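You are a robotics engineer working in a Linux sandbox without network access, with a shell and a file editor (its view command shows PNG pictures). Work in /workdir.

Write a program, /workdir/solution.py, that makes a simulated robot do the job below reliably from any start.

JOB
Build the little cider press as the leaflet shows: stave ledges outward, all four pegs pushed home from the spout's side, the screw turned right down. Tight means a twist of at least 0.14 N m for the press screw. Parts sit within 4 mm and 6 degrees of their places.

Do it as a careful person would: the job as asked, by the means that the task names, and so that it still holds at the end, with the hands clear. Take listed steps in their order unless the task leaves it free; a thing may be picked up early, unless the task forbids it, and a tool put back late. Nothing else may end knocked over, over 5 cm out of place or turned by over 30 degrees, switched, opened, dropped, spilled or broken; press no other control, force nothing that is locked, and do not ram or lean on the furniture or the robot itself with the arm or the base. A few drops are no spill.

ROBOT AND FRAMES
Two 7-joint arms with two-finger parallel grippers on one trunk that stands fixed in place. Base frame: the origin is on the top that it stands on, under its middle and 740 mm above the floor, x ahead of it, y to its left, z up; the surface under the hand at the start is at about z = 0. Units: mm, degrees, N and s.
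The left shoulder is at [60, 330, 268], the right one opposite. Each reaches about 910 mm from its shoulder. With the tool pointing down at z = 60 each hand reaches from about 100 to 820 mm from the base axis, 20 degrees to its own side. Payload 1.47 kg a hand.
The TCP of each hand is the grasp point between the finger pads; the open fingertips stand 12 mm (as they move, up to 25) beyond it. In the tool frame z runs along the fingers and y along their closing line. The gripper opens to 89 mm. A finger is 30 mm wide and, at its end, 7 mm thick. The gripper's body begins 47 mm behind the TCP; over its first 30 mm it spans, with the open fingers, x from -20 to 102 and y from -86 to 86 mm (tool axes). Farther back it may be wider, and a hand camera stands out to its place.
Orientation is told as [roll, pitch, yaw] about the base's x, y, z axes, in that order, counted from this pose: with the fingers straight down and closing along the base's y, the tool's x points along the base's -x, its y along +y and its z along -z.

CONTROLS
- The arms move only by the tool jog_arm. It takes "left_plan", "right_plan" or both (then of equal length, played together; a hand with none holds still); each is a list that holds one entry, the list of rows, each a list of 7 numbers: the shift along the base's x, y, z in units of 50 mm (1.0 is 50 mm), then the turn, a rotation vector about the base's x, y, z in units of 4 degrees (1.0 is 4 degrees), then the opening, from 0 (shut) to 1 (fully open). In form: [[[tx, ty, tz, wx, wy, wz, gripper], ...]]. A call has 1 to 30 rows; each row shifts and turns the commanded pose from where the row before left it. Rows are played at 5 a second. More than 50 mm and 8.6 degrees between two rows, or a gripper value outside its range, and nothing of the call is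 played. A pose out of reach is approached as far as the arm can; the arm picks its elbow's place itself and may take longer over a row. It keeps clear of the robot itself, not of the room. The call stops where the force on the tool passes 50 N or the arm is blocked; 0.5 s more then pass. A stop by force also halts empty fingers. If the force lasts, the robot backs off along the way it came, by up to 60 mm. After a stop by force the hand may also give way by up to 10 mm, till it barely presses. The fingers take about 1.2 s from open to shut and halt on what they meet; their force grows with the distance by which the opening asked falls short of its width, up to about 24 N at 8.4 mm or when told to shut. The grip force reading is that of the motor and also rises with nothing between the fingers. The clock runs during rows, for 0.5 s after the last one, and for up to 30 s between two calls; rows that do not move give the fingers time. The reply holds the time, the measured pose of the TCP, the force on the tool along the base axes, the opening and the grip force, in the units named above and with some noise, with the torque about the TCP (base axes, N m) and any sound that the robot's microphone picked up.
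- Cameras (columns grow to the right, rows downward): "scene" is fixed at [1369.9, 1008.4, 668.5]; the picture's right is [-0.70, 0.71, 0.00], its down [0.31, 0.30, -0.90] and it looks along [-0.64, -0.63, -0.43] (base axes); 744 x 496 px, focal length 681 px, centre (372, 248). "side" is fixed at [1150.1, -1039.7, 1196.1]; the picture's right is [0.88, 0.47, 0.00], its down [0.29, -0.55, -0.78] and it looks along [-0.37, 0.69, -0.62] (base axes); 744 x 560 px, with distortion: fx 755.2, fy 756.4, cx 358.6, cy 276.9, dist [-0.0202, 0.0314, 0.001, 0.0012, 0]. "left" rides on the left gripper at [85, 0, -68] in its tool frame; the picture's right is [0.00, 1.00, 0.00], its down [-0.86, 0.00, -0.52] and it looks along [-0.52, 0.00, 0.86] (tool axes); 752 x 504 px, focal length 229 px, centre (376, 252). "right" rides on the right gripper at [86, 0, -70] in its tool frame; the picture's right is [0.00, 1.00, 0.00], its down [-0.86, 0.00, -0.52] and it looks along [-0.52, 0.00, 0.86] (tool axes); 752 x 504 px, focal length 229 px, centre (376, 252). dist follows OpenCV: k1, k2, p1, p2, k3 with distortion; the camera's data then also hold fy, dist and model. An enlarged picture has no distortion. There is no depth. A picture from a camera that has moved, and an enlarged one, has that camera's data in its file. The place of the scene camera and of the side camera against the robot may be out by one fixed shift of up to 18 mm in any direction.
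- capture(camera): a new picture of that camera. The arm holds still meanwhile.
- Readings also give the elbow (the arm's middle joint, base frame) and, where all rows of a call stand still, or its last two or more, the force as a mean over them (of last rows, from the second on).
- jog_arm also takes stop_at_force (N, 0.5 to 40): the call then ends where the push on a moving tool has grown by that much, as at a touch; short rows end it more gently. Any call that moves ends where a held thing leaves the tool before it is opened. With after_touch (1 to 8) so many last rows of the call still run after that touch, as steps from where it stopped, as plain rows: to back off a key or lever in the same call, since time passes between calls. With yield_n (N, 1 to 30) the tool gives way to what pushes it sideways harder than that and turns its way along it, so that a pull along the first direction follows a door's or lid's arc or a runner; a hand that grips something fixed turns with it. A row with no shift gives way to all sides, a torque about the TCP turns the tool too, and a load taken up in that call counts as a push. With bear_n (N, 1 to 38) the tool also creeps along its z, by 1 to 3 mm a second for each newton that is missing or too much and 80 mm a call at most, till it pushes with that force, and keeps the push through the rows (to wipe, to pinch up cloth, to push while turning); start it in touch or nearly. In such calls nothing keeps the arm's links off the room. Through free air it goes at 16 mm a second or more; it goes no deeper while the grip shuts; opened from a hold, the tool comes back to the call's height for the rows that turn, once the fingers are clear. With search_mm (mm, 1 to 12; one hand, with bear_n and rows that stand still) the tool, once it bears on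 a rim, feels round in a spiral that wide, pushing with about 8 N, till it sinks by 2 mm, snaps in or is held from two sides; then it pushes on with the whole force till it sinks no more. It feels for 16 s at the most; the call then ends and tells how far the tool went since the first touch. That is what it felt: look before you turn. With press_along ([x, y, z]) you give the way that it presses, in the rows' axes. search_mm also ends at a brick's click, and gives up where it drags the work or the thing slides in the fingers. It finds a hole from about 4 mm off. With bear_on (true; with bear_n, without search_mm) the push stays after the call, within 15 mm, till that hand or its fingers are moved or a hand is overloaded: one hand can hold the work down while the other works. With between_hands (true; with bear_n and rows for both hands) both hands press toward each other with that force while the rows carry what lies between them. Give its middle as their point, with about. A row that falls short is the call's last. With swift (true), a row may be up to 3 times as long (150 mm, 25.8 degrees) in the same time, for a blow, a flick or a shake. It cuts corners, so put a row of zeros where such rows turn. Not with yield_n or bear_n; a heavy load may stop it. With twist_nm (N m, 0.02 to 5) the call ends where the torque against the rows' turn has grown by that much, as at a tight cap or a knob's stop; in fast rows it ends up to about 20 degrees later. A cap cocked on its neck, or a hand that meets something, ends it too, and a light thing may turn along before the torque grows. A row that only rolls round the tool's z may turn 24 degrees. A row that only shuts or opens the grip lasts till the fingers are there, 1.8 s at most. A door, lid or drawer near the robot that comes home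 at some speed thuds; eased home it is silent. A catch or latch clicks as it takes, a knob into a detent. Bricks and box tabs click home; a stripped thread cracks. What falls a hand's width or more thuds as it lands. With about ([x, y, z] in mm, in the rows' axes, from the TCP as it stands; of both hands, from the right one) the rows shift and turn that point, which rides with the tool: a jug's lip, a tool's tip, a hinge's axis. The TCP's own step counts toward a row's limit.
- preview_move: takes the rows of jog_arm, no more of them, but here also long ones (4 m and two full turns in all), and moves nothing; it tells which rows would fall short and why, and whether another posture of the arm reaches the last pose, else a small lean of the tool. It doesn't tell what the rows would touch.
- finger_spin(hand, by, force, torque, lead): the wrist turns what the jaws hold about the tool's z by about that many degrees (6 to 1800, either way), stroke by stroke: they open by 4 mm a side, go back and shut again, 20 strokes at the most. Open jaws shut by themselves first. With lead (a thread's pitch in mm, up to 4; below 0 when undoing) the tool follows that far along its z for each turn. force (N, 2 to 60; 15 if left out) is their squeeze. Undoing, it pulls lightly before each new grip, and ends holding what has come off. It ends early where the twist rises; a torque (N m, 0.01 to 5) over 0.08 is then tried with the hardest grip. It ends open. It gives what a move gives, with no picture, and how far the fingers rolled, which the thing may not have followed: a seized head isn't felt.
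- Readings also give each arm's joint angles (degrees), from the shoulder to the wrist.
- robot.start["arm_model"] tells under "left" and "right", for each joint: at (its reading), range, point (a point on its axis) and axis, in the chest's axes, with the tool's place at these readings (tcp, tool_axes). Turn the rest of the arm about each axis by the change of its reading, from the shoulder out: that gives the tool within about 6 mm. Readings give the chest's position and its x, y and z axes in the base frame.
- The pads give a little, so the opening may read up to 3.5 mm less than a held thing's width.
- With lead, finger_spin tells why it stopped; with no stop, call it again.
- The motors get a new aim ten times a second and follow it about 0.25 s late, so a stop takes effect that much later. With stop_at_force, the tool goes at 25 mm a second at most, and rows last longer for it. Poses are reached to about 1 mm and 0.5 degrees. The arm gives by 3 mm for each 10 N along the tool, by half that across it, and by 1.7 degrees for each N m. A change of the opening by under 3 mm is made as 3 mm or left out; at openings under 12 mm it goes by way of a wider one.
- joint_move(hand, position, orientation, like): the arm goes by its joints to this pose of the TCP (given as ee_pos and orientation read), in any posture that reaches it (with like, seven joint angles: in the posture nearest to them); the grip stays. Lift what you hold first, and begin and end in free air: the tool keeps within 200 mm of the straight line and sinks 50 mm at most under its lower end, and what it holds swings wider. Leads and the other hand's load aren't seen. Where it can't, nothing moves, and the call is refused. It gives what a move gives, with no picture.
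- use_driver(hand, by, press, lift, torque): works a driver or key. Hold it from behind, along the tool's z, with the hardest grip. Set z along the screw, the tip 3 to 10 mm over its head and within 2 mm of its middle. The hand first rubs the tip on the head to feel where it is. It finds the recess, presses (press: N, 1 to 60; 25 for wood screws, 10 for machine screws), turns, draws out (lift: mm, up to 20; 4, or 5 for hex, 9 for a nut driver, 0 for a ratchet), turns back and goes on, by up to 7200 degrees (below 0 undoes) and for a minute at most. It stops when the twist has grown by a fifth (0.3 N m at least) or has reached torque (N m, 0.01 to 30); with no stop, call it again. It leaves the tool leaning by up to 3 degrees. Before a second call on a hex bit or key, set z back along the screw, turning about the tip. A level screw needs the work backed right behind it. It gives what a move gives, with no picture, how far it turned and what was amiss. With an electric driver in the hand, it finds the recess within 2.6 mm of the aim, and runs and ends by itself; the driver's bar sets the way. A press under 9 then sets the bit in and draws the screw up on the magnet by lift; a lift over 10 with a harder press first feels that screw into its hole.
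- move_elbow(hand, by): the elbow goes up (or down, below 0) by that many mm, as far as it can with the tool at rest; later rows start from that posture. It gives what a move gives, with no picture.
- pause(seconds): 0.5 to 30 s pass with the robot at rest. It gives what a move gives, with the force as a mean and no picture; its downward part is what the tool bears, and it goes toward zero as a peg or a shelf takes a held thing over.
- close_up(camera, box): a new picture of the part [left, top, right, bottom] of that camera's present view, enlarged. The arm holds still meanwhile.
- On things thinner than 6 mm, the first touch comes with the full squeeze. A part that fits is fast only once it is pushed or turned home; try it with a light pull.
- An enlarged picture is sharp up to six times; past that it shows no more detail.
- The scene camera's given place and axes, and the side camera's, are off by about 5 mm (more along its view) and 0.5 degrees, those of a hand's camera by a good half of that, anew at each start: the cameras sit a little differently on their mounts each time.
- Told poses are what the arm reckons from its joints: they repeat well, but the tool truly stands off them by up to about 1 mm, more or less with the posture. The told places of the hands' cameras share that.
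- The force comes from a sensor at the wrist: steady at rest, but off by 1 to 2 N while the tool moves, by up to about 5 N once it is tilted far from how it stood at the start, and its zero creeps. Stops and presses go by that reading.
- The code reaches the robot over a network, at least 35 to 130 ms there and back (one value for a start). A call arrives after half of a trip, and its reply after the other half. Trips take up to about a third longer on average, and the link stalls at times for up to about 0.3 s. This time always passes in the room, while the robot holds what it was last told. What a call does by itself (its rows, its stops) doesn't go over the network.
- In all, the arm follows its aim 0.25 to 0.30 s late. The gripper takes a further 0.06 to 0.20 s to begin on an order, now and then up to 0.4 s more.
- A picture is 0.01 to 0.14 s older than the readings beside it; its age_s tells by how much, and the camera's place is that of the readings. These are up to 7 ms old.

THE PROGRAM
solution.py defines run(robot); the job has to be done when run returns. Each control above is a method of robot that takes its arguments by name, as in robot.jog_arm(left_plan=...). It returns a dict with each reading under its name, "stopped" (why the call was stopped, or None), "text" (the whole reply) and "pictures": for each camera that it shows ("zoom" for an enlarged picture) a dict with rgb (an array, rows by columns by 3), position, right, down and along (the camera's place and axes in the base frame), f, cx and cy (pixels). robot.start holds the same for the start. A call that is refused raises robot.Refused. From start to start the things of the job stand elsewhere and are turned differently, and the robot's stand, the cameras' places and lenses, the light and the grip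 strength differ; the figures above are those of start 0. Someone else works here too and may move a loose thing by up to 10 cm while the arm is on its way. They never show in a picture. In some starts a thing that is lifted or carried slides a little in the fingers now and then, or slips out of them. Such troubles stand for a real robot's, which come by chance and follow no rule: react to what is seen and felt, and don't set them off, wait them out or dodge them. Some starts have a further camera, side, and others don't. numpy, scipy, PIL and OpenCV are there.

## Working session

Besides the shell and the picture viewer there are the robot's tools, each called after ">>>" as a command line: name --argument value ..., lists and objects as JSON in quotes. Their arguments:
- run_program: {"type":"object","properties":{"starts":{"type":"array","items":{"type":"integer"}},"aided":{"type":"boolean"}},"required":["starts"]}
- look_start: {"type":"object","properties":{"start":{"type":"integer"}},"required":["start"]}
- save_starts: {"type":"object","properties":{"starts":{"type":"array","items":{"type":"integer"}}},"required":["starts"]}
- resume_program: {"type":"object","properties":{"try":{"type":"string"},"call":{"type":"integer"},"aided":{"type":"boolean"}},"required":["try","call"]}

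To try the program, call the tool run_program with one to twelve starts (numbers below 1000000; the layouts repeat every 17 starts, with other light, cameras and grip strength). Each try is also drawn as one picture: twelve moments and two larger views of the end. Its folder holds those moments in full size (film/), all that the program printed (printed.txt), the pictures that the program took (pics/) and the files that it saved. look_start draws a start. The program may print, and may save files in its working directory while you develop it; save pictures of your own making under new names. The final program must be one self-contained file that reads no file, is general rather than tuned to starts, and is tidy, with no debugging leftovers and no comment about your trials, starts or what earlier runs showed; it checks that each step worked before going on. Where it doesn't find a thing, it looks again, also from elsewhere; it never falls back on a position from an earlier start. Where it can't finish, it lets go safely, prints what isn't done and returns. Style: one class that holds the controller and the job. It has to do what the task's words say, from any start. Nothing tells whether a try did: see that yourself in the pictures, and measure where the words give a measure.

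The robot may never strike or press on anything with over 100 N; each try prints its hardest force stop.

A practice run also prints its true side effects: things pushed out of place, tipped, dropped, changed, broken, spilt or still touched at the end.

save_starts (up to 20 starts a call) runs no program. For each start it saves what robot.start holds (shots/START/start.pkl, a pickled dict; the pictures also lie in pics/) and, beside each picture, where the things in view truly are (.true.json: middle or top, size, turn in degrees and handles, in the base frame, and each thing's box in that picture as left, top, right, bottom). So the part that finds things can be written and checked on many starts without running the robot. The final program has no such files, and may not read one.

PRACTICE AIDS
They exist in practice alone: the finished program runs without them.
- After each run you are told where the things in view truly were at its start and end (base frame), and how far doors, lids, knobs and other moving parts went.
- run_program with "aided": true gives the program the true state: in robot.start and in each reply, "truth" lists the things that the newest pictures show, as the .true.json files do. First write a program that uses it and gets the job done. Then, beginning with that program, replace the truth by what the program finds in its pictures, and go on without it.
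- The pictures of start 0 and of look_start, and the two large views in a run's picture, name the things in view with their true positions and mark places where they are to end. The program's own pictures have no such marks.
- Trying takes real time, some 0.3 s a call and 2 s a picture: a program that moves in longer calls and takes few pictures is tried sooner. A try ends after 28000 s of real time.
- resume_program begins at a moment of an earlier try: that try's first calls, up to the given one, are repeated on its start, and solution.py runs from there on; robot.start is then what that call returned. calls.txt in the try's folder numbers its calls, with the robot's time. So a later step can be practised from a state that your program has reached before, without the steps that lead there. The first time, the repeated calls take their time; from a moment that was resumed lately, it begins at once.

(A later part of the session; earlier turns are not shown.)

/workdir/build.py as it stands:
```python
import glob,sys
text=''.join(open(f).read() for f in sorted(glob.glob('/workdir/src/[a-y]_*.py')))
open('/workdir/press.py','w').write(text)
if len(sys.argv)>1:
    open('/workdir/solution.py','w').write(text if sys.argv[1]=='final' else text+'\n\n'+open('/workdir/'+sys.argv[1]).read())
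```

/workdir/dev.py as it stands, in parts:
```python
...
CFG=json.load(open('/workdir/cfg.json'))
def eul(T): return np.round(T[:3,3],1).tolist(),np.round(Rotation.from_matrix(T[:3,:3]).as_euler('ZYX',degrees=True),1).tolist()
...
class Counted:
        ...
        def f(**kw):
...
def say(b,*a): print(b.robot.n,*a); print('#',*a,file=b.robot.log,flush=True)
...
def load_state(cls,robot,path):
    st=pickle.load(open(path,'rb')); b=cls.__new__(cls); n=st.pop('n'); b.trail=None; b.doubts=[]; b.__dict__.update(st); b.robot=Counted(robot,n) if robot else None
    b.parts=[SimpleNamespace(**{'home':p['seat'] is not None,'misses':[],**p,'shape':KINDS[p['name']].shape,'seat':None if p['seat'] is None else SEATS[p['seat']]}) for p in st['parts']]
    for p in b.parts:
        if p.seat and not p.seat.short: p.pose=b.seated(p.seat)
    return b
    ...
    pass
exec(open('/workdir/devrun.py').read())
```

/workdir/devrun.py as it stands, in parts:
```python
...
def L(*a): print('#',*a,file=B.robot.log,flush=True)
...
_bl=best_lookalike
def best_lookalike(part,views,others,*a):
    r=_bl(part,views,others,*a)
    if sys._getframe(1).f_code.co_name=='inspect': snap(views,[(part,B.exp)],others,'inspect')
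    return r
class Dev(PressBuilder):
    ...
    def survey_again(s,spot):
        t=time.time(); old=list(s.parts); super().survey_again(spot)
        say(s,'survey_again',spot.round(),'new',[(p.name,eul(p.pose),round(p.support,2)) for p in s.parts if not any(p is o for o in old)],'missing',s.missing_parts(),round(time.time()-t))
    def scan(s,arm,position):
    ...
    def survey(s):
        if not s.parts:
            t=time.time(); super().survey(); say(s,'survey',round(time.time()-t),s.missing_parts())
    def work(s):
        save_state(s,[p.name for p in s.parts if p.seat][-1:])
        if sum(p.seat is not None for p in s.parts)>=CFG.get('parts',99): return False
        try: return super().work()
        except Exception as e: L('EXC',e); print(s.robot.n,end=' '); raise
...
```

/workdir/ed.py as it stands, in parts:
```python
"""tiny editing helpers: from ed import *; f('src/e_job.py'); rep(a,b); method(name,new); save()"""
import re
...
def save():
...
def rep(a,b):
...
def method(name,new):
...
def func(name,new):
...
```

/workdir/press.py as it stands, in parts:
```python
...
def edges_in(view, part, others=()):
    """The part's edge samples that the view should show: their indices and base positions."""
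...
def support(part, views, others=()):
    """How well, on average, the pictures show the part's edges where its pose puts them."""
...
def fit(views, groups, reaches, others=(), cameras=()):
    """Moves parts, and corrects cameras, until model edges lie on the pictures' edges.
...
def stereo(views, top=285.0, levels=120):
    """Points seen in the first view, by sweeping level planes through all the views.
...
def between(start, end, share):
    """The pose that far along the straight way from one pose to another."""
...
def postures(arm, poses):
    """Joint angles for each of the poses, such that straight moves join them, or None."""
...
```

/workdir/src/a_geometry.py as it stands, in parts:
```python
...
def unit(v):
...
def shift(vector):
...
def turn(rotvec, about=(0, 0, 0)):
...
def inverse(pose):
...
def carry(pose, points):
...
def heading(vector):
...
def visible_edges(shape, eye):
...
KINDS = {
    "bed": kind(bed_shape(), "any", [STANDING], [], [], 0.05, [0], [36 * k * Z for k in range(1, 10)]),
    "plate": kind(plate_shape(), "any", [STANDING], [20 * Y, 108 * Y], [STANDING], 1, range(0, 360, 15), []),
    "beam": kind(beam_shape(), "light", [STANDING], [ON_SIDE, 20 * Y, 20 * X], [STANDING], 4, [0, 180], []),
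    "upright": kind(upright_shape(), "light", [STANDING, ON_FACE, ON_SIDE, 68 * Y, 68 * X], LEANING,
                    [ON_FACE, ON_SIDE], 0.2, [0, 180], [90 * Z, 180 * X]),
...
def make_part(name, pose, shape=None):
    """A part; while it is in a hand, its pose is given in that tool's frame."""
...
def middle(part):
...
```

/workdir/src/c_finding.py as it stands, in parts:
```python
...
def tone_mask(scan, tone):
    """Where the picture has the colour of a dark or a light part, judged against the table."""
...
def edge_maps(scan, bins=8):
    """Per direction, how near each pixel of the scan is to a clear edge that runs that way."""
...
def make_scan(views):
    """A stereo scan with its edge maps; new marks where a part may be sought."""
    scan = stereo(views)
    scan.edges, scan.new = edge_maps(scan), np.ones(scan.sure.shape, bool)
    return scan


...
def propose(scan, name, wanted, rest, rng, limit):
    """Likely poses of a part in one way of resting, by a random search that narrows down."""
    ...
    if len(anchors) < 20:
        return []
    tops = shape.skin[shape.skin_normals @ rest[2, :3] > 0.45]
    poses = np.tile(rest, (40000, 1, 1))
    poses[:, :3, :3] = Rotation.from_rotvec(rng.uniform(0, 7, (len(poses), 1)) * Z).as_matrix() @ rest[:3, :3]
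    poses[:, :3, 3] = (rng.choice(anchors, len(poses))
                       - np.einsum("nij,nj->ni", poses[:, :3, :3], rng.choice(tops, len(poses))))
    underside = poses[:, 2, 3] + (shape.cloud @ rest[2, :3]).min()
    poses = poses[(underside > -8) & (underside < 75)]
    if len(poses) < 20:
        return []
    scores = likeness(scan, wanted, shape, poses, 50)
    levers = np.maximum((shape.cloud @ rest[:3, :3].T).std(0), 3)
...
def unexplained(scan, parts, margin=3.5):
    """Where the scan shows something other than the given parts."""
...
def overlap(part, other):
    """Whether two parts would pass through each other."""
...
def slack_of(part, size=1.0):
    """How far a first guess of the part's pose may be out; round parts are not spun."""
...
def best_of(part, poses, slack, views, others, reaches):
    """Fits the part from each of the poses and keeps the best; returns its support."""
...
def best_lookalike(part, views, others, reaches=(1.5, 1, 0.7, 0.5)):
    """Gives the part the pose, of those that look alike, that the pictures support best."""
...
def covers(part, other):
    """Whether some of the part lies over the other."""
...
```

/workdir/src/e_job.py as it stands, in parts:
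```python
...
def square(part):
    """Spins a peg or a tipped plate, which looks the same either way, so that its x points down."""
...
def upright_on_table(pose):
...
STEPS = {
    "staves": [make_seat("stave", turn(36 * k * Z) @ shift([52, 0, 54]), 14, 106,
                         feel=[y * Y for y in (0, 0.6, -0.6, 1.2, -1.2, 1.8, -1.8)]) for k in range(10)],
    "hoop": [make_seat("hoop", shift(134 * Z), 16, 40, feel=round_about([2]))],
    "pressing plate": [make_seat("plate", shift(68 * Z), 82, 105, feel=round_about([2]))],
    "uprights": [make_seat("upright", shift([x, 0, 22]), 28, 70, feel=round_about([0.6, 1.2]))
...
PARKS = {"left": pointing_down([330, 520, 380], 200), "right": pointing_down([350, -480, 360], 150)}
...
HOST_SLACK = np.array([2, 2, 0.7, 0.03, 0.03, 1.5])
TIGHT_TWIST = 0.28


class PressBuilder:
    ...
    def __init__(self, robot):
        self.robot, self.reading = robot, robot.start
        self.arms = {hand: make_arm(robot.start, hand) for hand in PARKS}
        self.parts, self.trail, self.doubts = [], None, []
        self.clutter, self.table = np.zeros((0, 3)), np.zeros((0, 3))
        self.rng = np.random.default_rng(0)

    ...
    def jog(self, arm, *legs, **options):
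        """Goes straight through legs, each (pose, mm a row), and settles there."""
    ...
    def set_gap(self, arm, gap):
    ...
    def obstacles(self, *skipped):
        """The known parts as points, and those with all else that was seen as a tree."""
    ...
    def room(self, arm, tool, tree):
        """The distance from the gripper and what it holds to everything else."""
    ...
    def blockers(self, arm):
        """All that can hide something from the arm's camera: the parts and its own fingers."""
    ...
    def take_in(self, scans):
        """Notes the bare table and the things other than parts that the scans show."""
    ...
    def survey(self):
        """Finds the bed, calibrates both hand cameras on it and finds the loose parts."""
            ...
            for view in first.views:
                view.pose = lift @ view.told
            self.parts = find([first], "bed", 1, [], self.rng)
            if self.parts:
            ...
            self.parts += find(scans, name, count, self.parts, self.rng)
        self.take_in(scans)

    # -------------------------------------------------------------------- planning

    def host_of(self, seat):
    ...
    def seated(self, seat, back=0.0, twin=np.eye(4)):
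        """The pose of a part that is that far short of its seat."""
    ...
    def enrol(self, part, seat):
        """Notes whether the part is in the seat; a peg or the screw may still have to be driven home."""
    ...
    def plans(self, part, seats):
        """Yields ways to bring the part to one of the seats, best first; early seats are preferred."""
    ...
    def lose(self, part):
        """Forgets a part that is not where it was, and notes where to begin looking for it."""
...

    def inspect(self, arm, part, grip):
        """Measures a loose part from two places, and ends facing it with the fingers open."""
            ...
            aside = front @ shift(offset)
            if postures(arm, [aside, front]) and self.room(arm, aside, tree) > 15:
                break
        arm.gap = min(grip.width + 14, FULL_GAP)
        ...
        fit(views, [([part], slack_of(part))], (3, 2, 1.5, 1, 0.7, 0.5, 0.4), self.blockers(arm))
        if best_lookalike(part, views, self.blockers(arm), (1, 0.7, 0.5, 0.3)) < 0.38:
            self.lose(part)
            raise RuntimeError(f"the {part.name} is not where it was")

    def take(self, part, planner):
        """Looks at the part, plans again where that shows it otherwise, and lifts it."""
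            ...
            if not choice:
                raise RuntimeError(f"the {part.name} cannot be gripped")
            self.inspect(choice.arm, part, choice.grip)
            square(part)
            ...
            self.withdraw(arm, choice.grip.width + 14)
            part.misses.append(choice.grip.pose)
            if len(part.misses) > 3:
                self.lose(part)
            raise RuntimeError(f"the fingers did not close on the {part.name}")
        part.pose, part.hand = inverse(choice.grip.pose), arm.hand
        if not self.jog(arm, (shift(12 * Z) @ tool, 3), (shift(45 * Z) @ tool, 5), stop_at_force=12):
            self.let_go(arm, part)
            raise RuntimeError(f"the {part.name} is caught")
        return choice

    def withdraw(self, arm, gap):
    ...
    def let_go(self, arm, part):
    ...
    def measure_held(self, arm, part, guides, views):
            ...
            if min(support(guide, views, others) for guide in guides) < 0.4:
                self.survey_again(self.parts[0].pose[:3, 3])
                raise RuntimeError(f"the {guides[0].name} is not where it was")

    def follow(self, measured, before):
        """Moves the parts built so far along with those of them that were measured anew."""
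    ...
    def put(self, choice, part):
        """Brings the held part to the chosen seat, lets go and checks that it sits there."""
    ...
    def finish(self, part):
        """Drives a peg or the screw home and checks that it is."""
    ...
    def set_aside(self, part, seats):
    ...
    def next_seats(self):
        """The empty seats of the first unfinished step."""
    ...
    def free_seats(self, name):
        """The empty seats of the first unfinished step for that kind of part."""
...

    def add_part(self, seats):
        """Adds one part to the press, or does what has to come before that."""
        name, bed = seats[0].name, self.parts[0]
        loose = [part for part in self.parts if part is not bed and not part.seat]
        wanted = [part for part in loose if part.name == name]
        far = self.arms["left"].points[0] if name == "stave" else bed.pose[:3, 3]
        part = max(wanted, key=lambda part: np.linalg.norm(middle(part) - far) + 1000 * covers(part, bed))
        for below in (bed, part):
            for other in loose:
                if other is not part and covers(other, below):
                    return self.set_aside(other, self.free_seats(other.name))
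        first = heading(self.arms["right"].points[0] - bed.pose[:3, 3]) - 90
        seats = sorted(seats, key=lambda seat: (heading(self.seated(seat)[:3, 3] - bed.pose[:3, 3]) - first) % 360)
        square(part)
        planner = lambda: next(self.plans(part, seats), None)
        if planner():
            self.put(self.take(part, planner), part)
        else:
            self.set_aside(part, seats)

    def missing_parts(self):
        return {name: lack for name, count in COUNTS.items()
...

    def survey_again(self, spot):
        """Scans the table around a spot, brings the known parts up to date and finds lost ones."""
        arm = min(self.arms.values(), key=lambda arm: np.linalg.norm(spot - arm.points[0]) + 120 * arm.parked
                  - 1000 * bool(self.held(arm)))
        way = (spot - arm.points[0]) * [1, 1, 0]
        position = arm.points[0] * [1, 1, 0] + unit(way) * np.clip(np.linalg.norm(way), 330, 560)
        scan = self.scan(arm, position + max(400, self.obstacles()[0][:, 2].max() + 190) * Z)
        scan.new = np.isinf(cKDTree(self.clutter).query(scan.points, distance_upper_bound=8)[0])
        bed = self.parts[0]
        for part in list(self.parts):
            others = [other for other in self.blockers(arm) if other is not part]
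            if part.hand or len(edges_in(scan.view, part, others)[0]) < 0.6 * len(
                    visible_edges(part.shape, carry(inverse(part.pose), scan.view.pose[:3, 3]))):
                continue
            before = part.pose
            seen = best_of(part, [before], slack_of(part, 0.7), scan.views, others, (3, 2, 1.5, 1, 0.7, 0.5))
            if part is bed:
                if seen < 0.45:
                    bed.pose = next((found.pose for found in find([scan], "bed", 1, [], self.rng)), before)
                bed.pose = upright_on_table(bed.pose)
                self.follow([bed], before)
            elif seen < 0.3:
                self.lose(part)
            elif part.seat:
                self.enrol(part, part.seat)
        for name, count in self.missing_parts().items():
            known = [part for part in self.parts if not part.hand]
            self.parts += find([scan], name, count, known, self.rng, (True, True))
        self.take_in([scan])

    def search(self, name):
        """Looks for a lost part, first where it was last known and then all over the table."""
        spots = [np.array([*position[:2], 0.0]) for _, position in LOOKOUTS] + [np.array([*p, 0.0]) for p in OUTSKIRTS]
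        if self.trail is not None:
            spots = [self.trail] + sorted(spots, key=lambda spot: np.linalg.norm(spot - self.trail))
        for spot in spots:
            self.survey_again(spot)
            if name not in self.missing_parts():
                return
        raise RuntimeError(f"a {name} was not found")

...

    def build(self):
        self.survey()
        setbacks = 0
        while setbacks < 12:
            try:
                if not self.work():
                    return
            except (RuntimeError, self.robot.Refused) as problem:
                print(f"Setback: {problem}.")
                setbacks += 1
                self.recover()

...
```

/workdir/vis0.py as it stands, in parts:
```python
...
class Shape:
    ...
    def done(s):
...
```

```bash
cd /workdir && cat > tmp/e1.py <<'EOF'
from ed import *
f('src/c_finding.py')
rep('''    """A stereo scan with its edge maps; new marks where a part may be sought."""
    scan = stereo(views)
    scan.edges, scan.new = edge_maps(scan), np.ones(scan.sure.shape, bool)
''','''    """A stereo scan with its edge maps; parts are sought where it is new, resting below the ceiling."""
    scan = stereo(views)
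    scan.edges, scan.new, scan.ceiling = edge_maps(scan), np.ones(scan.sure.shape, bool), 75
''')
rep('''(underside > -8) & (underside < 75)''','''(underside > -8) & (underside < scan.ceiling)''')
func('find','''
def find(scans, name, count, known, rng, rounds=(False, False, True, True), doubts=()):
    """Up to count parts of a kind that the scans show besides the known parts.

    Each of the rounds tells whether the part is also sought as if it had fallen. doubts lists
    places where a closer look showed no part; a find there needs better support.
    """
    found = []
    views = [view for scan in scans for view in scan.views]
    for fallen in rounds:
        candidates = []
        for scan in scans:
            wanted = tone_mask(scan, KINDS[name].tone) & unexplained(scan, known + found)
            for rest in KINDS[name].rests + fallen * KINDS[name].fallen:
                candidates += propose(scan, name, wanted, rest, rng, count - len(found) + 2)
        checked = []
        for pose, score in sorted(candidates, key=lambda c: -c[1])[:3 * (count - len(found)) + 3]:
            part = make_part(name, pose)
            if score > 0.7 and not any(overlap(part, other) for other in known + found):
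                fit(views, [([part], slack_of(part))], (3, 2, 1.5, 1, 0.7, 0.5), known + found)
                checked.append((support(part, views, known + found) + 0.2 * score, part))
        for _, part in sorted(checked, key=lambda c: -c[0]):
            if len(found) < count and not any(overlap(part, other) for other in known + found):
                needed = 0.36 + 0.08 * sum(np.linalg.norm(middle(part) - place) < 12 for place in doubts)
                if best_lookalike(part, views, known + found) > needed:
                    found.append(part)
        if len(found) == count:
            break
    return found
''')
f('src/e_job.py')
rep('''        self.parts, self.trail, self.doubts = [], None, []
''','''        self.parts, self.doubts, self.trail = [], [], None
        self.surveyed, self.setbacks, self.most_home = False, 0, 0
''')
rep('''                view.pose = lift @ view.told
''','''                view.pose = lift @ view.pose
''')
rep('''        self.take_in(scans)

    # ----''','''        self.take_in(scans)
        self.surveyed = True

    # ----''')
rep('''            if postures(arm, [aside, front]) and self.room(arm, aside, tree) > 15:
''','''            room = min(self.room(arm, aside, tree), self.room(arm, between(aside, front, 0.5), tree) + 8)
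            if room > 15 and postures(arm, [aside, front]):
''')
rep('''(1, 0.7, 0.5, 0.3)) < 0.38:
            self.lose(part)
''','''(1, 0.7, 0.5, 0.3)) < 0.46:
            self.doubts.append(middle(part))
            self.lose(part)
''')
rep('''            part.misses.append(choice.grip.pose)
            if len(part.misses) > 3:
                self.lose(part)
            raise RuntimeError(f"the fingers did not close on the {part.name}")
''','''            self.note_miss(part, choice.grip)
            raise RuntimeError(f"the fingers did not close on the {part.name}")
''')
rep('''            self.let_go(arm, part)
            raise RuntimeError(f"the {part.name} is caught")
''','''            self.let_go(arm, part)
            self.note_miss(part, choice.grip)
            raise RuntimeError(f"the {part.name} is caught")
''')
rep('''    def inspect(self, arm, part, grip):''','''    def note_miss(self, part, grip):
        """Remembers a grip that failed; after several, the part is sought anew."""
        part.misses.append(grip.pose)
        if len(part.misses) > 3:
            self.lose(part)

    def inspect(self, arm, part, grip):''')
method('add_part','''
    def add_part(self, seats):
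        """Adds one part to the press, or does what has to come before that."""
        name, bed = seats[0].name, self.parts[0]
        loose = [part for part in self.parts if part is not bed and not part.seat]
        start = self.arms["left"].points[0] if name == "stave" else bed.pose[:3, 3]
        part = max((part for part in loose if part.name == name), key=lambda part: (
            covers(part, bed), -len(part.misses), np.linalg.norm(middle(part) - start)))
        for below in (bed, part):
            for other in loose:
                if other is not part and covers(other, below):
                    return self.set_aside(other, self.free_seats(other.name))
        first = heading(self.arms["right"].points[0] - bed.pose[:3, 3]) - 90
        seats = sorted(seats, key=lambda seat: (heading(self.seated(seat)[:3, 3] - bed.pose[:3, 3]) - first) % 360)
        square(part)
        planner = lambda: next(self.plans(part, seats), None)
        if planner():
            self.put(self.take(part, planner), part)
        else:
            self.set_aside(part, seats)
''')
rep('''                raise RuntimeError(f"the {part.name} cannot be gripped")
''','''                self.lose(part)
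                raise RuntimeError(f"the {part.name} cannot be gripped")
''')
method('survey_again','''
    def survey_again(self, spot):
        """Scans the table around a spot, brings the known parts up to date and finds lost ones."""
        arm = min(self.arms.values(), key=lambda arm: np.linalg.norm(spot - arm.points[0]) + 120 * arm.parked
                  - 1000 * bool(self.held(arm)))
        way = (spot - arm.points[0]) * [1, 1, 0]
        position = arm.points[0] * [1, 1, 0] + unit(way) * np.clip(np.linalg.norm(way), 330, 560)
        scan = self.scan(arm, position + max(400, self.obstacles()[0][:, 2].max() + 190) * Z)
        scan.new = np.isinf(cKDTree(self.clutter).query(scan.points, distance_upper_bound=8)[0])
        scan.ceiling = max(scan.ceiling, *(carry(part.pose, part.shape.cloud)[:, 2].max() + 10
                                           for part in self.parts if part.seat or part.name == "bed"))
        for part in [part for part in self.parts if not part.hand]:
            self.check_in(scan, part, self.blockers(arm))
        for name in self.missing_parts():
            self.find_seated(scan, name, self.blockers(arm))
        for name, count in self.missing_parts().items():
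            known = [part for part in self.parts if not part.hand]
            self.parts += find([scan], name, count, known, self.rng, (True, True), self.doubts)
        self.take_in([scan])

    def check_in(self, scan, part, others):
        """Measures a known part anew if the scan should show it, and forgets it if it is gone."""
        facing = visible_edges(part.shape, carry(inverse(part.pose), scan.view.pose[:3, 3]))
        if len(edges_in(scan.view, part, others)[0]) < 0.6 * len(facing):
            return
        before = part.pose
        seen = best_of(part, [before], slack_of(part, 0.7), scan.views, others, (3, 2, 1.5, 1, 0.7, 0.5))
        if part.name == "bed":
            if seen < 0.45:
                part.pose = next((found.pose for found in find([scan], "bed", 1, [], self.rng)), before)
            part.pose = upright_on_table(part.pose)
            self.follow([part], before)
        elif seen < 0.3:
            self.lose(part)
        elif part.seat:
            self.enrol(part, part.seat)

    def find_seated(self, scan, name, others):
        """Takes note of lost parts that the scan shows in seats thought to be empty."""
        for seat in self.free_seats(name):
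            part = make_part(name, self.seated(seat))
            poses = [self.seated(seat, back, turn(spin * Z)) for back in {0, seat.short}
                     for spin in (range(0, 180, 12) if name == "screw" else [0])]
            seen = best_of(part, poses, slack_of(part, 0.5), scan.views, others, (3, 2, 1.5, 1, 0.7, 0.5))
            if seen > 0.48 and name in self.missing_parts() and self.enrol(part, seat):
                self.parts.append(part)
''')
method('recover','''
    def attempt(self, action, *arguments):
        """Does the action; after a setback, reports it and sorts out what the hands still hold."""
        try:
            action(*arguments)
        except (RuntimeError, self.robot.Refused) as problem:
            print(f"Setback: {problem}.")
            self.setbacks += 1
            for arm in self.arms.values():
                if self.held(arm) and self.reading[arm.hand + "_finger_gap"] < 3:
                    self.lose(self.held(arm)[0])
                    self.set_gap(arm, 30)
''')
method('work','''
    def undone(self):
        """The steps of the leaflet that are not finished."""
        return [step for step, seats in STEPS.items()
                if not all(any(part.seat is seat and part.home for part in self.parts) for seat in seats)]

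    def work(self):
        """Does the next thing that is to be done."""
        held = next((part for part in self.parts if part.hand), None)
        entered = next((part for part in self.parts if part.seat and not part.home), None)
        seats = self.next_seats()
        if held:
            choice = next(self.plans(held, [seat for seat in seats if seat.name == held.name]), None)
            if choice:
                self.put(choice, held)
            else:
                self.set_aside(held, self.free_seats(held.name))
        elif entered:
            self.finish(entered)
        elif seats[0].name in self.missing_parts():
            self.search(seats[0].name)
        else:
            self.add_part(seats)

    def lower_held(self, arm, part):
        """Lowers the held part until it touches something, and lets go."""
        self.jog(arm, (shift(-arm.aim[2, 3] * Z) @ arm.aim, 10), stop_at_force=4)
        self.let_go(arm, part)

    def clear_hands(self):
        """Puts down what is still held and takes both arms away from the press."""
        for arm in self.arms.values():
            for part in self.held(arm):
                self.attempt(self.set_aside, part, [])
            for part in self.held(arm):
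                self.attempt(self.lower_held, arm, part)
        for arm in self.arms.values():
            if not arm.parked:
                self.attempt(self.travel, arm, PARKS[arm.hand])
''')
method('build','''
    def build(self):
        """Works until the press is built, or until setbacks follow each other without progress."""
        while self.undone() and self.setbacks < PATIENCE:
            self.attempt(self.work if self.surveyed else self.survey)
            home = sum(part.home for part in self.parts)
            if home > self.most_home:
                self.most_home, self.setbacks = home, 0
        self.clear_hands()
        print(f"Not done: {', '.join(self.undone())}." if self.undone() else "The press is built.")
''')
rep('''TIGHT_TWIST = 0.28
''','''TIGHT_TWIST = 0.28
PATIENCE = 10
''')
f('devrun.py')
rep('''    r=_bl(part,views,others,*a)
''','''    r=_bl(part,views,others,*a); part.support=r
''')
rep("round(p.support,2))","round(getattr(p,'support',-1),2))")
rep('''        if not s.parts:
            t=time.time(); super().survey(); say(s,'survey',round(time.time()-t),s.missing_parts())
''','''        t=time.time(); super().survey(); say(s,'survey',round(time.time()-t),s.missing_parts())
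        for p in s.parts: L('  found',p.name,eul(p.pose),round(p.support,2))
''')
rep('''>=CFG.get('parts',99): return False
''','''>=CFG.get('parts',99): s.setbacks=99; return
''')
f('dev.py')
rep("b.trail=None; b.doubts=[];","b.trail=None; b.doubts=[]; b.surveyed=True; b.setbacks=0; b.most_home=0;")
save()
EOF
./p tmp/e1.py && ./p build.py dev.py && ./p -c "import press"
```

```text
(no output)
```

>>> run_program --starts '[0,1,2,5]'

```text
start 0: the program ran to its end; ended at 1379 s after 742 calls; force stops 0; side effects: none; picture: runs/026_start0/film.png
truly, at the start (base frame, mm): press bed middle [486.0, 190.0, 36.0], turned 101.0 degrees; basket stave middle [603.0, -235.0, 58.0], turned -2.0 degrees; basket stave middle [606.0, -185.0, 58.0], turned -2.0 degrees; basket stave middle [608.0, -135.0, 58.0], turned -2.0 degrees; basket stave middle [610.0, -85.0, 58.0], turned -2.0 degrees; basket stave middle [612.0, -35.0, 58.0], turned -2.0 degrees; basket stave middle [531.0, -232.0, 58.0], turned -2.0 degrees; basket stave middle [534.0, -182.0, 58.0], turned -2.0 degrees; basket stave middle [536.0, -132.0, 58.0], turned -2.0 degrees; basket stave middle [538.0, -82.0, 58.0], turned -2.0 degrees; basket stave middle [540.0, -32.0, 58.0], turned -2.0 degrees; iron hoop middle [425.0, -182.0, 18.0], turned 88.0 degrees; pressing plate middle [447.0, 497.0, 62.0], turned -97.0 degrees; oak upright middle [292.0, 432.0, 101.0], turned 50.0 degrees; oak upright middle [327.0, 529.0, 101.0], turned 159.0 degrees; dark peg middle [666.0, 362.0, 6.0], turned -127.0 degrees
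truly, at the end (base frame, mm): press bed middle [485.0, 190.0, 36.0], turned 101.0 degrees; basket stave middle [423.0, 195.0, 102.0], turned 172.0 degrees; basket stave middle [452.0, 141.0, 102.0], turned -115.0 degrees; basket stave middle [484.0, 137.0, 102.0], turned -79.0 degrees; basket stave middle [436.0, 224.0, 102.0], turned 137.0 degrees; basket stave middle [525.0, 182.0, 102.0], turned -8.0 degrees; basket stave middle [429.0, 163.0, 102.0], turned -151.0 degrees; basket stave middle [512.0, 153.0, 102.0], turned -44.0 degrees; basket stave middle [519.0, 213.0, 102.0], turned 29.0 degrees; basket stave middle [496.0, 235.0, 102.0], turned 65.0 degrees; basket stave middle [464.0, 239.0, 102.0], turned 101.0 degrees; iron hoop middle [474.0, 188.0, 142.0], turned 101.0 degrees; pressing plate middle [473.0, 188.0, 120.0], turned -99.0 degrees; oak upright middle [452.0, 304.0, 123.0], turned 100.0 degrees; oak upright middle [496.0, 72.0, 123.0], turned -79.0 degrees; dark peg middle [460.0, 305.0, 210.0], turned 95.0 degrees
80 survey 129 {}
598 Setback: the screw slipped out of the left hand.
611 survey_again [420. -52. 149.] new [('screw', ([418.9, -52.1, 113.5], [-92.3, 0.2, -1.1]), np.float64(0.67))] missing {} 10
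The press is built.
placed 20 real 994

start 1: the program ran to its end; ended at 1251 s after 651 calls; force stops 0; side effects: none; picture: runs/026_start1/film.png
truly, at the start (base frame, mm): press bed middle [448.0, 190.0, 36.0], turned 81.0 degrees; basket stave middle [619.0, -222.0, 58.0], turned 3.0 degrees; basket stave middle [617.0, -172.0, 58.0], turned 3.0 degrees; basket stave middle [614.0, -122.0, 58.0], turned 3.0 degrees; basket stave middle [611.0, -72.0, 58.0], turned 3.0 degrees; basket stave middle [609.0, -22.0, 58.0], turned 3.0 degrees; basket stave middle [548.0, -226.0, 58.0], turned 3.0 degrees; basket stave middle [545.0, -176.0, 58.0], turned 3.0 degrees; basket stave middle [542.0, -126.0, 58.0], turned 3.0 degrees; basket stave middle [539.0, -76.0, 58.0], turned 3.0 degrees; basket stave middle [537.0, -26.0, 58.0], turned 3.0 degrees; iron hoop middle [423.0, -203.0, 18.0], turned -94.0 degrees; pressing plate middle [452.0, 464.0, 62.0], turned -112.0 degrees; oak upright middle [300.0, 421.0, 101.0], turned 74.0 degrees; oak upright middle [297.0, 515.0, 101.0], turned 150.0 degrees; dark peg middle [583.0, 395.0, 22.0], turned 90.0 degrees
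truly, at the end (base frame, mm): press bed middle [448.0, 190.0, 36.0], turned 81.0 degrees; basket stave middle [390.0, 216.0, 102.0], turned 153.0 degrees; basket stave middle [400.0, 155.0, 102.0], turned -135.0 degrees; basket stave middle [385.0, 184.0, 102.0], turned -171.0 degrees; basket stave middle [483.0, 169.0, 102.0], turned -27.0 degrees; basket stave middle [473.0, 229.0, 102.0], turned 45.0 degrees; basket stave middle [460.0, 146.0, 102.0], turned -63.0 degrees; basket stave middle [428.0, 141.0, 102.0], turned -99.0 degrees; basket stave middle [413.0, 238.0, 102.0], turned 117.0 degrees; basket stave middle [487.0, 200.0, 102.0], turned 9.0 degrees; basket stave middle [444.0, 244.0, 102.0], turned 81.0 degrees; iron hoop middle [436.0, 193.0, 142.0], turned 81.0 degrees; pressing plate middle [437.0, 192.0, 120.0], turned -177.0 degrees; oak upright middle [455.0, 309.0, 123.0], turned 81.0 degrees; oak upright middle [418.0, 75.0, 123.0], turned -99.0 degrees; dark peg middle [462.0, 308.0, 210.0], turned 81.0 degrees
80 survey 124 {}
The press is built.
placed 20 real 863

start 2: the program ran to its end; ended at 1372 s after 767 calls; force stops 0; side effects: none; picture: runs/026_start2/film.png
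truly, at the start (base frame, mm): press bed middle [507.0, 182.0, 36.0], turned 85.0 degrees; basket stave middle [602.0, -241.0, 58.0], turned -4.0 degrees; basket stave middle [606.0, -191.0, 58.0], turned -4.0 degrees; basket stave middle [609.0, -141.0, 58.0], turned -4.0 degrees; basket stave middle [612.0, -91.0, 58.0], turned -4.0 degrees; basket stave middle [616.0, -41.0, 58.0], turned -4.0 degrees; basket stave middle [531.0, -236.0, 58.0], turned -4.0 degrees; basket stave middle [534.0, -186.0, 58.0], turned -4.0 degrees; basket stave middle [537.0, -136.0, 58.0], turned -4.0 degrees; basket stave middle [540.0, -86.0, 58.0], turned -4.0 degrees; basket stave middle [544.0, -36.0, 58.0], turned -4.0 degrees; iron hoop middle [426.0, -184.0, 18.0], turned 86.0 degrees; pressing plate middle [473.0, 468.0, 62.0], turned 1.0 degrees; oak upright middle [312.0, 432.0, 101.0], turned 179.0 degrees; oak upright middle [311.0, 520.0, 101.0], turned -130.0 degrees; dark peg middle [599.0, 419.0, 22.0], turned 92.0 degrees
truly, at the end (base frame, mm): press bed middle [507.0, 182.0, 36.0], turned 85.0 degrees; basket stave middle [448.0, 203.0, 102.0], turned 158.0 degrees; basket stave middle [462.0, 143.0, 102.0], turned -130.0 degrees; basket stave middle [523.0, 139.0, 102.0], turned -59.0 degrees; basket stave middle [546.0, 195.0, 102.0], turned 13.0 degrees; basket stave middle [500.0, 234.0, 102.0], turned 85.0 degrees; basket stave middle [445.0, 171.0, 102.0], turned -167.0 degrees; basket stave middle [491.0, 131.0, 102.0], turned -95.0 degrees; basket stave middle [544.0, 163.0, 102.0], turned -23.0 degrees; basket stave middle [530.0, 222.0, 102.0], turned 49.0 degrees; basket stave middle [469.0, 227.0, 102.0], turned 121.0 degrees; iron hoop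 middle [497.0, 183.0, 142.0], turned 85.0 degrees; pressing plate middle [496.0, 183.0, 120.0], turned 73.0 degrees; oak upright middle [506.0, 300.0, 123.0], turned 85.0 degrees; oak upright middle [485.0, 66.0, 123.0], turned -95.0 degrees; dark peg middle [494.0, 65.0, 210.0], turned 86.0 degrees
80 survey 125 {}
376 Setback: the upright does not sit in its place.
516 Setback: the peg slipped out of the left hand.
529 survey_again [682. 426.  44.] new [('peg', ([675.4, 439.5, 7.5], [-152.8, 79.6, 118.1]), np.float64(0.59))] missing {} 9
538 Setback: the fingers did not close on the peg.
576 Setback: the fingers did not close on the peg.
585 Setback: the fingers did not close on the peg.
595 Setback: the fingers did not close on the peg.
606 survey_again [675. 457.   8.] new [('peg', ([679.9, 439.7, 10.5], [-79.8, 83.6, -170.4]), np.float64(0.66))] missing {} 8
The press is built.
placed 20 real 953

start 5: the program ran to its end; ended at 1338 s after 719 calls; force stops 0; side effects: none; picture: runs/026_start5/film.png
truly, at the start (base frame, mm): press bed middle [465.0, 195.0, 36.0], turned 85.0 degrees; basket stave middle [603.0, -246.0, 58.0], turned -6.0 degrees; basket stave middle [609.0, -196.0, 58.0], turned -6.0 degrees; basket stave middle [614.0, -147.0, 58.0], turned -6.0 degrees; basket stave middle [620.0, -97.0, 58.0], turned -6.0 degrees; basket stave middle [626.0, -47.0, 58.0], turned -6.0 degrees; basket stave middle [531.0, -238.0, 58.0], turned -6.0 degrees; basket stave middle [537.0, -188.0, 58.0], turned -6.0 degrees; basket stave middle [543.0, -138.0, 58.0], turned -6.0 degrees; basket stave middle [548.0, -89.0, 58.0], turned -6.0 degrees; basket stave middle [554.0, -39.0, 58.0], turned -6.0 degrees; iron hoop middle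 [429.0, -181.0, 18.0], turned 84.0 degrees; pressing plate middle [480.0, 474.0, 62.0], turned -17.0 degrees; oak upright middle [297.0, 519.0, 101.0], turned -86.0 degrees; oak upright middle [329.0, 414.0, 101.0], turned -48.0 degrees; dark peg middle [680.0, 399.0, 6.0], turned -111.0 degrees
truly, at the end (base frame, mm): press bed middle [465.0, 195.0, 36.0], turned 85.0 degrees; basket stave middle [406.0, 217.0, 102.0], turned 156.0 degrees; basket stave middle [419.0, 157.0, 102.0], turned -132.0 degrees; basket stave middle [403.0, 184.0, 102.0], turned -167.0 degrees; basket stave middle [501.0, 175.0, 102.0], turned -23.0 degrees; basket stave middle [488.0, 235.0, 102.0], turned 49.0 degrees; basket stave middle [480.0, 151.0, 102.0], turned -59.0 degrees; basket stave middle [449.0, 144.0, 102.0], turned -96.0 degrees; basket stave middle [427.0, 241.0, 102.0], turned 121.0 degrees; basket stave middle [504.0, 207.0, 102.0], turned 13.0 degrees; basket stave middle [458.0, 248.0, 102.0], turned 85.0 degrees; iron hoop middle [452.0, 195.0, 142.0], turned 85.0 degrees; pressing plate middle [453.0, 196.0, 120.0], turned -69.0 degrees; oak upright middle [442.0, 78.0, 123.0], turned -96.0 degrees; oak upright middle [465.0, 313.0, 123.0], turned -95.0 degrees; dark peg middle [472.0, 312.0, 210.0], turned -102.0 degrees
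80 survey 130 {}
274 Setback: the stave did not go into its place.
274 aside stave
529 Setback: the fingers did not close on the peg.
The press is built.
placed 20 real 933
```

View /workdir/runs/026_start0/film.png

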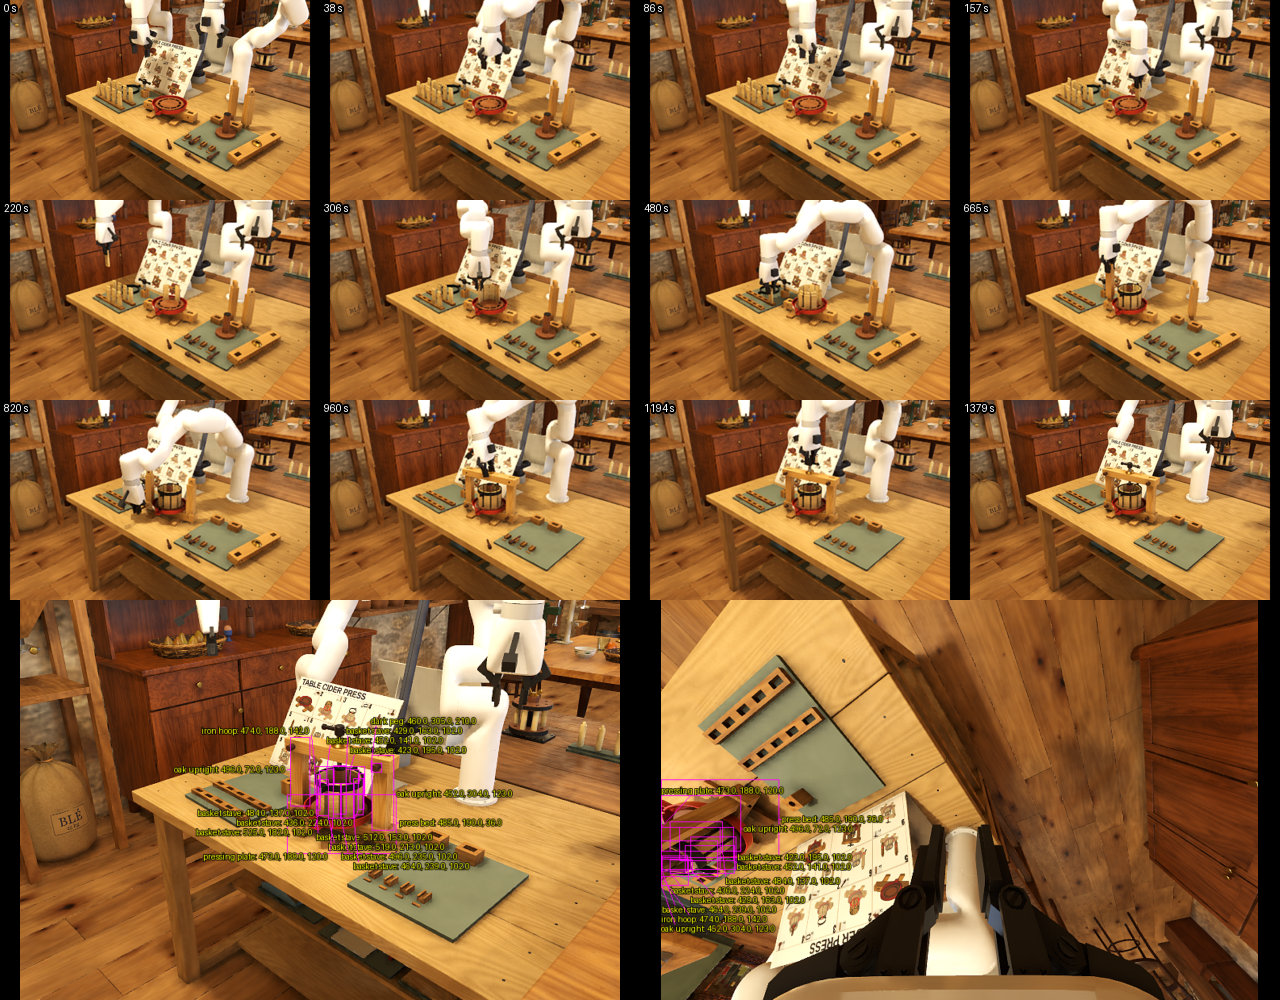

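```bash
cd /workdir; ls runs/026_start0 | grep -v -e state -e '^fit' | head; ls runs/026_start0/film | head -20; du -sh runs; df -h . | tail -1; nproc
```

```text
calls.txt
film
film.png
log.txt
pics
printed.txt
solution.py
00_0s.png
01_38s.png
02_86s.png
03_157s.png
04_220s.png
05_306s.png
06_480s.png
07_665s.png
08_820s.png
09_960s.png
10_1194s.png
11_1379s.png
2.4G	runs
/dev/vda        252G  4.0G   78G   5% /
2
```

```bash
cd /workdir && ./lg 026_start0 588 600 200 | head -40; echo; ./lg 026_start2 362 378 200 | head -40
```

```text
588 l 1063.9 [555.1,322.7,269.3] [0.1,-14.9,-169.4] F [-0.94,-0.19,-0.08] T [0.03,-0.13,0.01] g 45.1 
# fit sits peg [ 0. 0. -0.1 -0. 0. 0. ] s0.49
# sits True off [ 0. 0. -0.1 -0. 0. 0. ]
#state 589 ['peg']
# inspect screw ([420.5,-51.9,115.8],[87.2,-0.1,-0.0]) left grip ([-0.0,-0.0,5.0],[-165.0,0.0,-180.0]) 24
590 joint l 1067.0 [362.6,-23.6,269.8] [-0.3,-0.2,102.0] F [-1.1,0.1,-0.2] T [0.0,-0.17,0.01] g 45.1 
591 l 1068.8 [363.5,-23.0,196.4] [0.1,0.1,102.1] F [-1.14,-0.57,-0.21] T [0.09,-0.21,0.02] g 38.4 
593 l 1070.7 [420.4,-51.7,170.9] [0.1,0.1,102.1] F [-0.82,-0.41,-0.08] T [0.05,-0.19,0.02] g 38.4 
# fit inspect screw [-0.33 0.33 -0.92 0.01 0. 0.12] s0.72
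595 l 1072.2 [420.4,-51.8,164.8] [0.1,0.1,102.1] F [-0.96,-0.49,-0.13] T [0.07,-0.15,0.02] g 38.4 
596 l 1075.0 [420.3,-52.0,119.8] [0.1,0.1,102.1] F [-0.85,-0.53,-0.05] T [0.03,-0.15,0.02] g 38.4 
597 l 1076.8 [420.3,-52.0,119.9] [0.1,0.1,102.6] F [-0.9,-0.46,0.06] T [0.06,-0.15,0.02] g 23.2 
598 l 1078.8 [420.3,-51.9,149.0] [0.1,0.2,102.6] F [-1.1,-0.2,0.0] T [0.04,-0.15,0.01] g 0.0 ['row 8: the held thing left the tool; the commanded pose is now the measured one']
# EXC the screw slipped out of the left hand
599 l 1080.6 [420.1,-51.8,148.8] [0.1,0.1,102.6] F [-1.06,-0.39,-0.14] T [0.06,-0.14,0.01] g 30.1 
#state 599 ['peg']
600 l 1082.1 [420.7,-52.1,179.9] [0.1,0.2,102.6] F [-1.1,-0.15,0.42] T [0.04,-0.13,0.02] g 30.1 

362 l 651.1 [484.3,65.4,241.2] [0.4,0.1,-94.7] F [-0.48,-0.15,-1.55] T [0.03,-0.05,-0.01] g 30.0 
# fit held upright [-0.14 -0.05 -0.13 -0.01 0.04 0.06] s0.60 bed [ 0. 0.01 -0.01 -0. 0. -0.02] s0.69
364 l 652.8 [485.2,65.0,237.1] [0.4,0.3,-94.8] F [-0.43,0.18,-1.79] T [0.14,-0.06,-0.02] g 30.0 
365 l 656.4 [484.8,64.4,212.6] [0.1,0.1,-94.8] F [-0.3,0.0,0.3] T [0.12,-0.09,-0.01] g 30.0 ["row 15: F
366 l 659.4 [485.1,65.1,241.0] [0.1,0.0,-94.8] F [-0.47,-0.53,-1.77] T [0.09,-0.07,-0.01] g 30.0 
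# fit held upright [ 0.64 -0.17 -0.43 -0.04 -0.33 0.08] s0.62 bed [-0.01 -0.01 0.01 -0. 0. -0. ] s0.69
368 l 661.1 [485.2,65.1,237.8] [0.1,0.0,-94.8] F [-0.5,-0.46,-1.4] T [0.06,-0.08,-0.01] g 30.0 
369 l 664.7 [484.6,64.5,213.0] [0.2,0.0,-94.8] F [0.0,-0.6,-0.1] T [0.11,-0.04,-0.01] g 30.0 ["row 15: F
370 l 667.7 [484.4,65.0,240.8] [0.1,0.0,-94.8] F [-0.35,-0.21,-1.24] T [0.03,-0.04,-0.01] g 30.0 
# fit held upright [ 0.19 -0.14 -0.1 -0.03 -0.09 0.06] s0.62 bed [ 0. -0.01 0.02 -0. 0. 0.03] s0.69
372 l 669.4 [484.9,64.2,238.1] [0.1,0.0,-94.8] F [-0.34,-0.32,-1.34] T [0.05,-0.05,-0.01] g 30.0 
373 l 673.1 [486.0,65.0,212.7] [0.1,0.0,-94.8] F [-0.5,-0.3,0.0] T [0.04,0.0,0.0] g 30.0 ["row 16: F
374 l 674.7 [486.0,65.0,212.7] [0.1,0.0,-94.8] F [-0.26,-0.39,-0.28] T [0.06,-0.03,0.0] g 39.3 
375 l 676.9 [486.4,64.8,262.7] [0.1,0.0,-94.8] F [-0.46,-0.38,0.0] T [0.06,-0.05,-0.01] g 39.3 
# fit sits upright [ 1.02 0.83 -0.37 -0.05 -0.37 -0.06] s0.61
# sits False off [ 1.41 0.03 5.46 0.13 -0.79 -0.05]
# EXC the upright does not sit in its place
#state 376 ['hoop']
# inspect upright ([485.6,67.2,27.2],[85.2,-0.7,0.1]) left grip ([0.0,0.0,180.8],[180.0,0.0,180.0]) 30
377 l 679.0 [486.1,64.7,269.6] [0.1,0.0,-94.8] F [-0.43,-0.3,-0.22] T [0.05,-0.08,-0.01] g 44.6 
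378 joint l 683.4 [492.1,138.9,284.1] [0.1,-0.6,85.2] F [-0.6,-0.6,-0.1] T [0.09,-0.09,0.0] g 44.6 
```

```bash
cd /workdir && ./lg 026_start2 352 362 200 | head -24; ./lg 026_start2 379 398 200 | head -40; for s in 0 1 2 5; do grep -A1 'fit sits upright' runs/026_start$s/log.txt | grep '# sits' | head; done
```

```text
354 l 635.0 [485.1,65.7,236.7] [0.1,-0.1,-94.8] F [-0.22,-0.26,-1.61] T [0.03,-0.05,0.0] g 30.0 
# fit held upright [ 0.78 0.03 -2.04 0.02 -0.27 0.07] s0.60 bed [-0.06 0.01 -0.08 -0. 0. 0.02] s0.70
356 l 636.5 [485.1,65.7,236.9] [0.1,-0.1,-94.8] F [-0.23,-0.28,-1.6] T [0.05,-0.03,0.0] g 30.0 
357 l 640.0 [485.7,65.5,212.7] [0.1,-0.1,-94.8] F [-0.4,-0.4,0.0] T [0.06,-0.04,-0.01] g 30.0 ["row 15: F
358 l 642.8 [486.0,65.1,239.6] [0.1,-0.1,-94.8] F [-0.01,-0.36,-1.64] T [0.07,-0.03,-0.01] g 30.0 
# fit held upright [-0.32 0.14 -0.78 0.05 0.13 0.04] s0.61 bed [-0.02 -0.02 0.03 -0. 0. 0.01] s0.69
360 l 644.5 [484.9,66.1,237.2] [0.1,-0.1,-94.8] F [0.06,-0.36,-1.57] T [0.05,-0.05,-0.01] g 30.0 
361 l 648.1 [485.9,66.3,212.4] [0.4,0.1,-94.7] F [-0.3,-0.7,0.0] T [0.09,0.01,-0.01] g 30.0 ["row 15: F
362 l 651.1 [484.3,65.4,241.2] [0.4,0.1,-94.7] F [-0.48,-0.15,-1.55] T [0.03,-0.05,-0.01] g 30.0 
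# fit held upright [-0.14 -0.05 -0.13 -0.01 0.04 0.06] s0.60 bed [ 0. 0.01 -0.01 -0. 0. -0.02] s0.69
379 l 684.6 [492.0,138.7,284.2] [0.1,-0.6,85.2] F [-0.5,-0.54,-0.21] T [0.09,-0.07,0.0] g 44.6 
381 l 686.5 [485.8,63.7,258.1] [0.1,-0.7,85.2] F [-0.21,-0.59,-0.39] T [0.06,-0.06,0.0] g 44.6 
# fit inspect upright [-0.59 -0.03 -3.85 -0.08 0.17 -0.21] s0.68
383 l 687.9 [485.2,64.4,249.6] [0.1,-0.6,85.2] F [-0.4,-0.39,-0.31] T [0.05,-0.08,0.0] g 44.6 
384 l 690.7 [484.7,64.8,204.3] [0.1,-0.7,85.2] F [-0.17,-0.24,-0.08] T [0.04,-0.06,-0.01] g 44.6 
385 l 692.5 [484.8,64.7,204.4] [0.1,-0.6,85.2] F [-0.12,-0.27,0.2] T [0.05,-0.05,-0.01] g 30.0 
386 l 695.7 [485.3,64.4,249.2] [0.1,-0.6,85.2] F [-0.53,-0.46,-1.47] T [0.08,-0.08,-0.01] g 30.0 
# put upright left cost 0.0 [12]
387 l 697.9 [485.1,64.2,269.8] [0.1,-0.6,85.2] F [-0.53,-0.22,-1.37] T [0.06,-0.05,-0.01] g 30.0 
388 joint l 698.8 [485.1,66.3,272.4] [0.0,0.1,85.3] F [-0.2,-0.5,-1.5] T [0.08,-0.05,-0.01] g 30.0 
389 l 700.0 [485.1,66.1,272.3] [0.0,0.1,85.2] F [-0.23,-0.58,-1.51] T [0.1,-0.05,-0.01] g 30.0 
# fit held upright [-1.13 -0.59 -0.03 -0.44 0.3 0.02] s0.72 bed [-0.12 0.03 0.53 -0.02 -0. -0.01] s0.67
392 l 703.0 [486.3,66.0,237.2] [0.3,-0.2,85.3] F [-0.51,-0.5,-1.73] T [0.11,-0.07,0.0] g 30.0 
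# fit held upright [ 0.11 -0.05 0. -0.02 -0.08 0.1 ] s0.73 bed [ 0.06 -0.02 0.01 -0.01 -0. -0.02] s0.68
394 l 704.7 [485.7,66.5,234.6] [0.3,-0.2,85.3] F [-0.33,-0.01,-1.7] T [-0.01,-0.06,-0.01] g 30.0 
395 l 709.2 [486.2,65.9,204.8] [0.3,-0.3,85.3] F [-0.3,-0.5,0.2] T [0.11,-0.03,0.0] g 30.0 ["row 19: F
396 l 710.6 [486.2,65.9,204.7] [0.3,-0.3,85.3] F [-0.14,-0.47,-0.09] T [0.07,-0.02,-0.01] g 39.3 
397 l 712.5 [485.7,65.9,254.9] [0.3,-0.3,85.3] F [-0.55,-0.33,-0.07] T [0.06,-0.06,-0.01] g 39.3 
# fit sits upright [-0.14 0.42 -1.67 0.09 0.15 -0.19] s0.69
# sits True off [ 0. -0. 0. 0. -0. -0.]
#state 398 ['hoop']
# inspect upright ([310.9,431.1,1.2],[177.6,-0.4,0.2]) left grip ([0.0,0.0,180.8],[180.0,0.0,180.0]) 30
```

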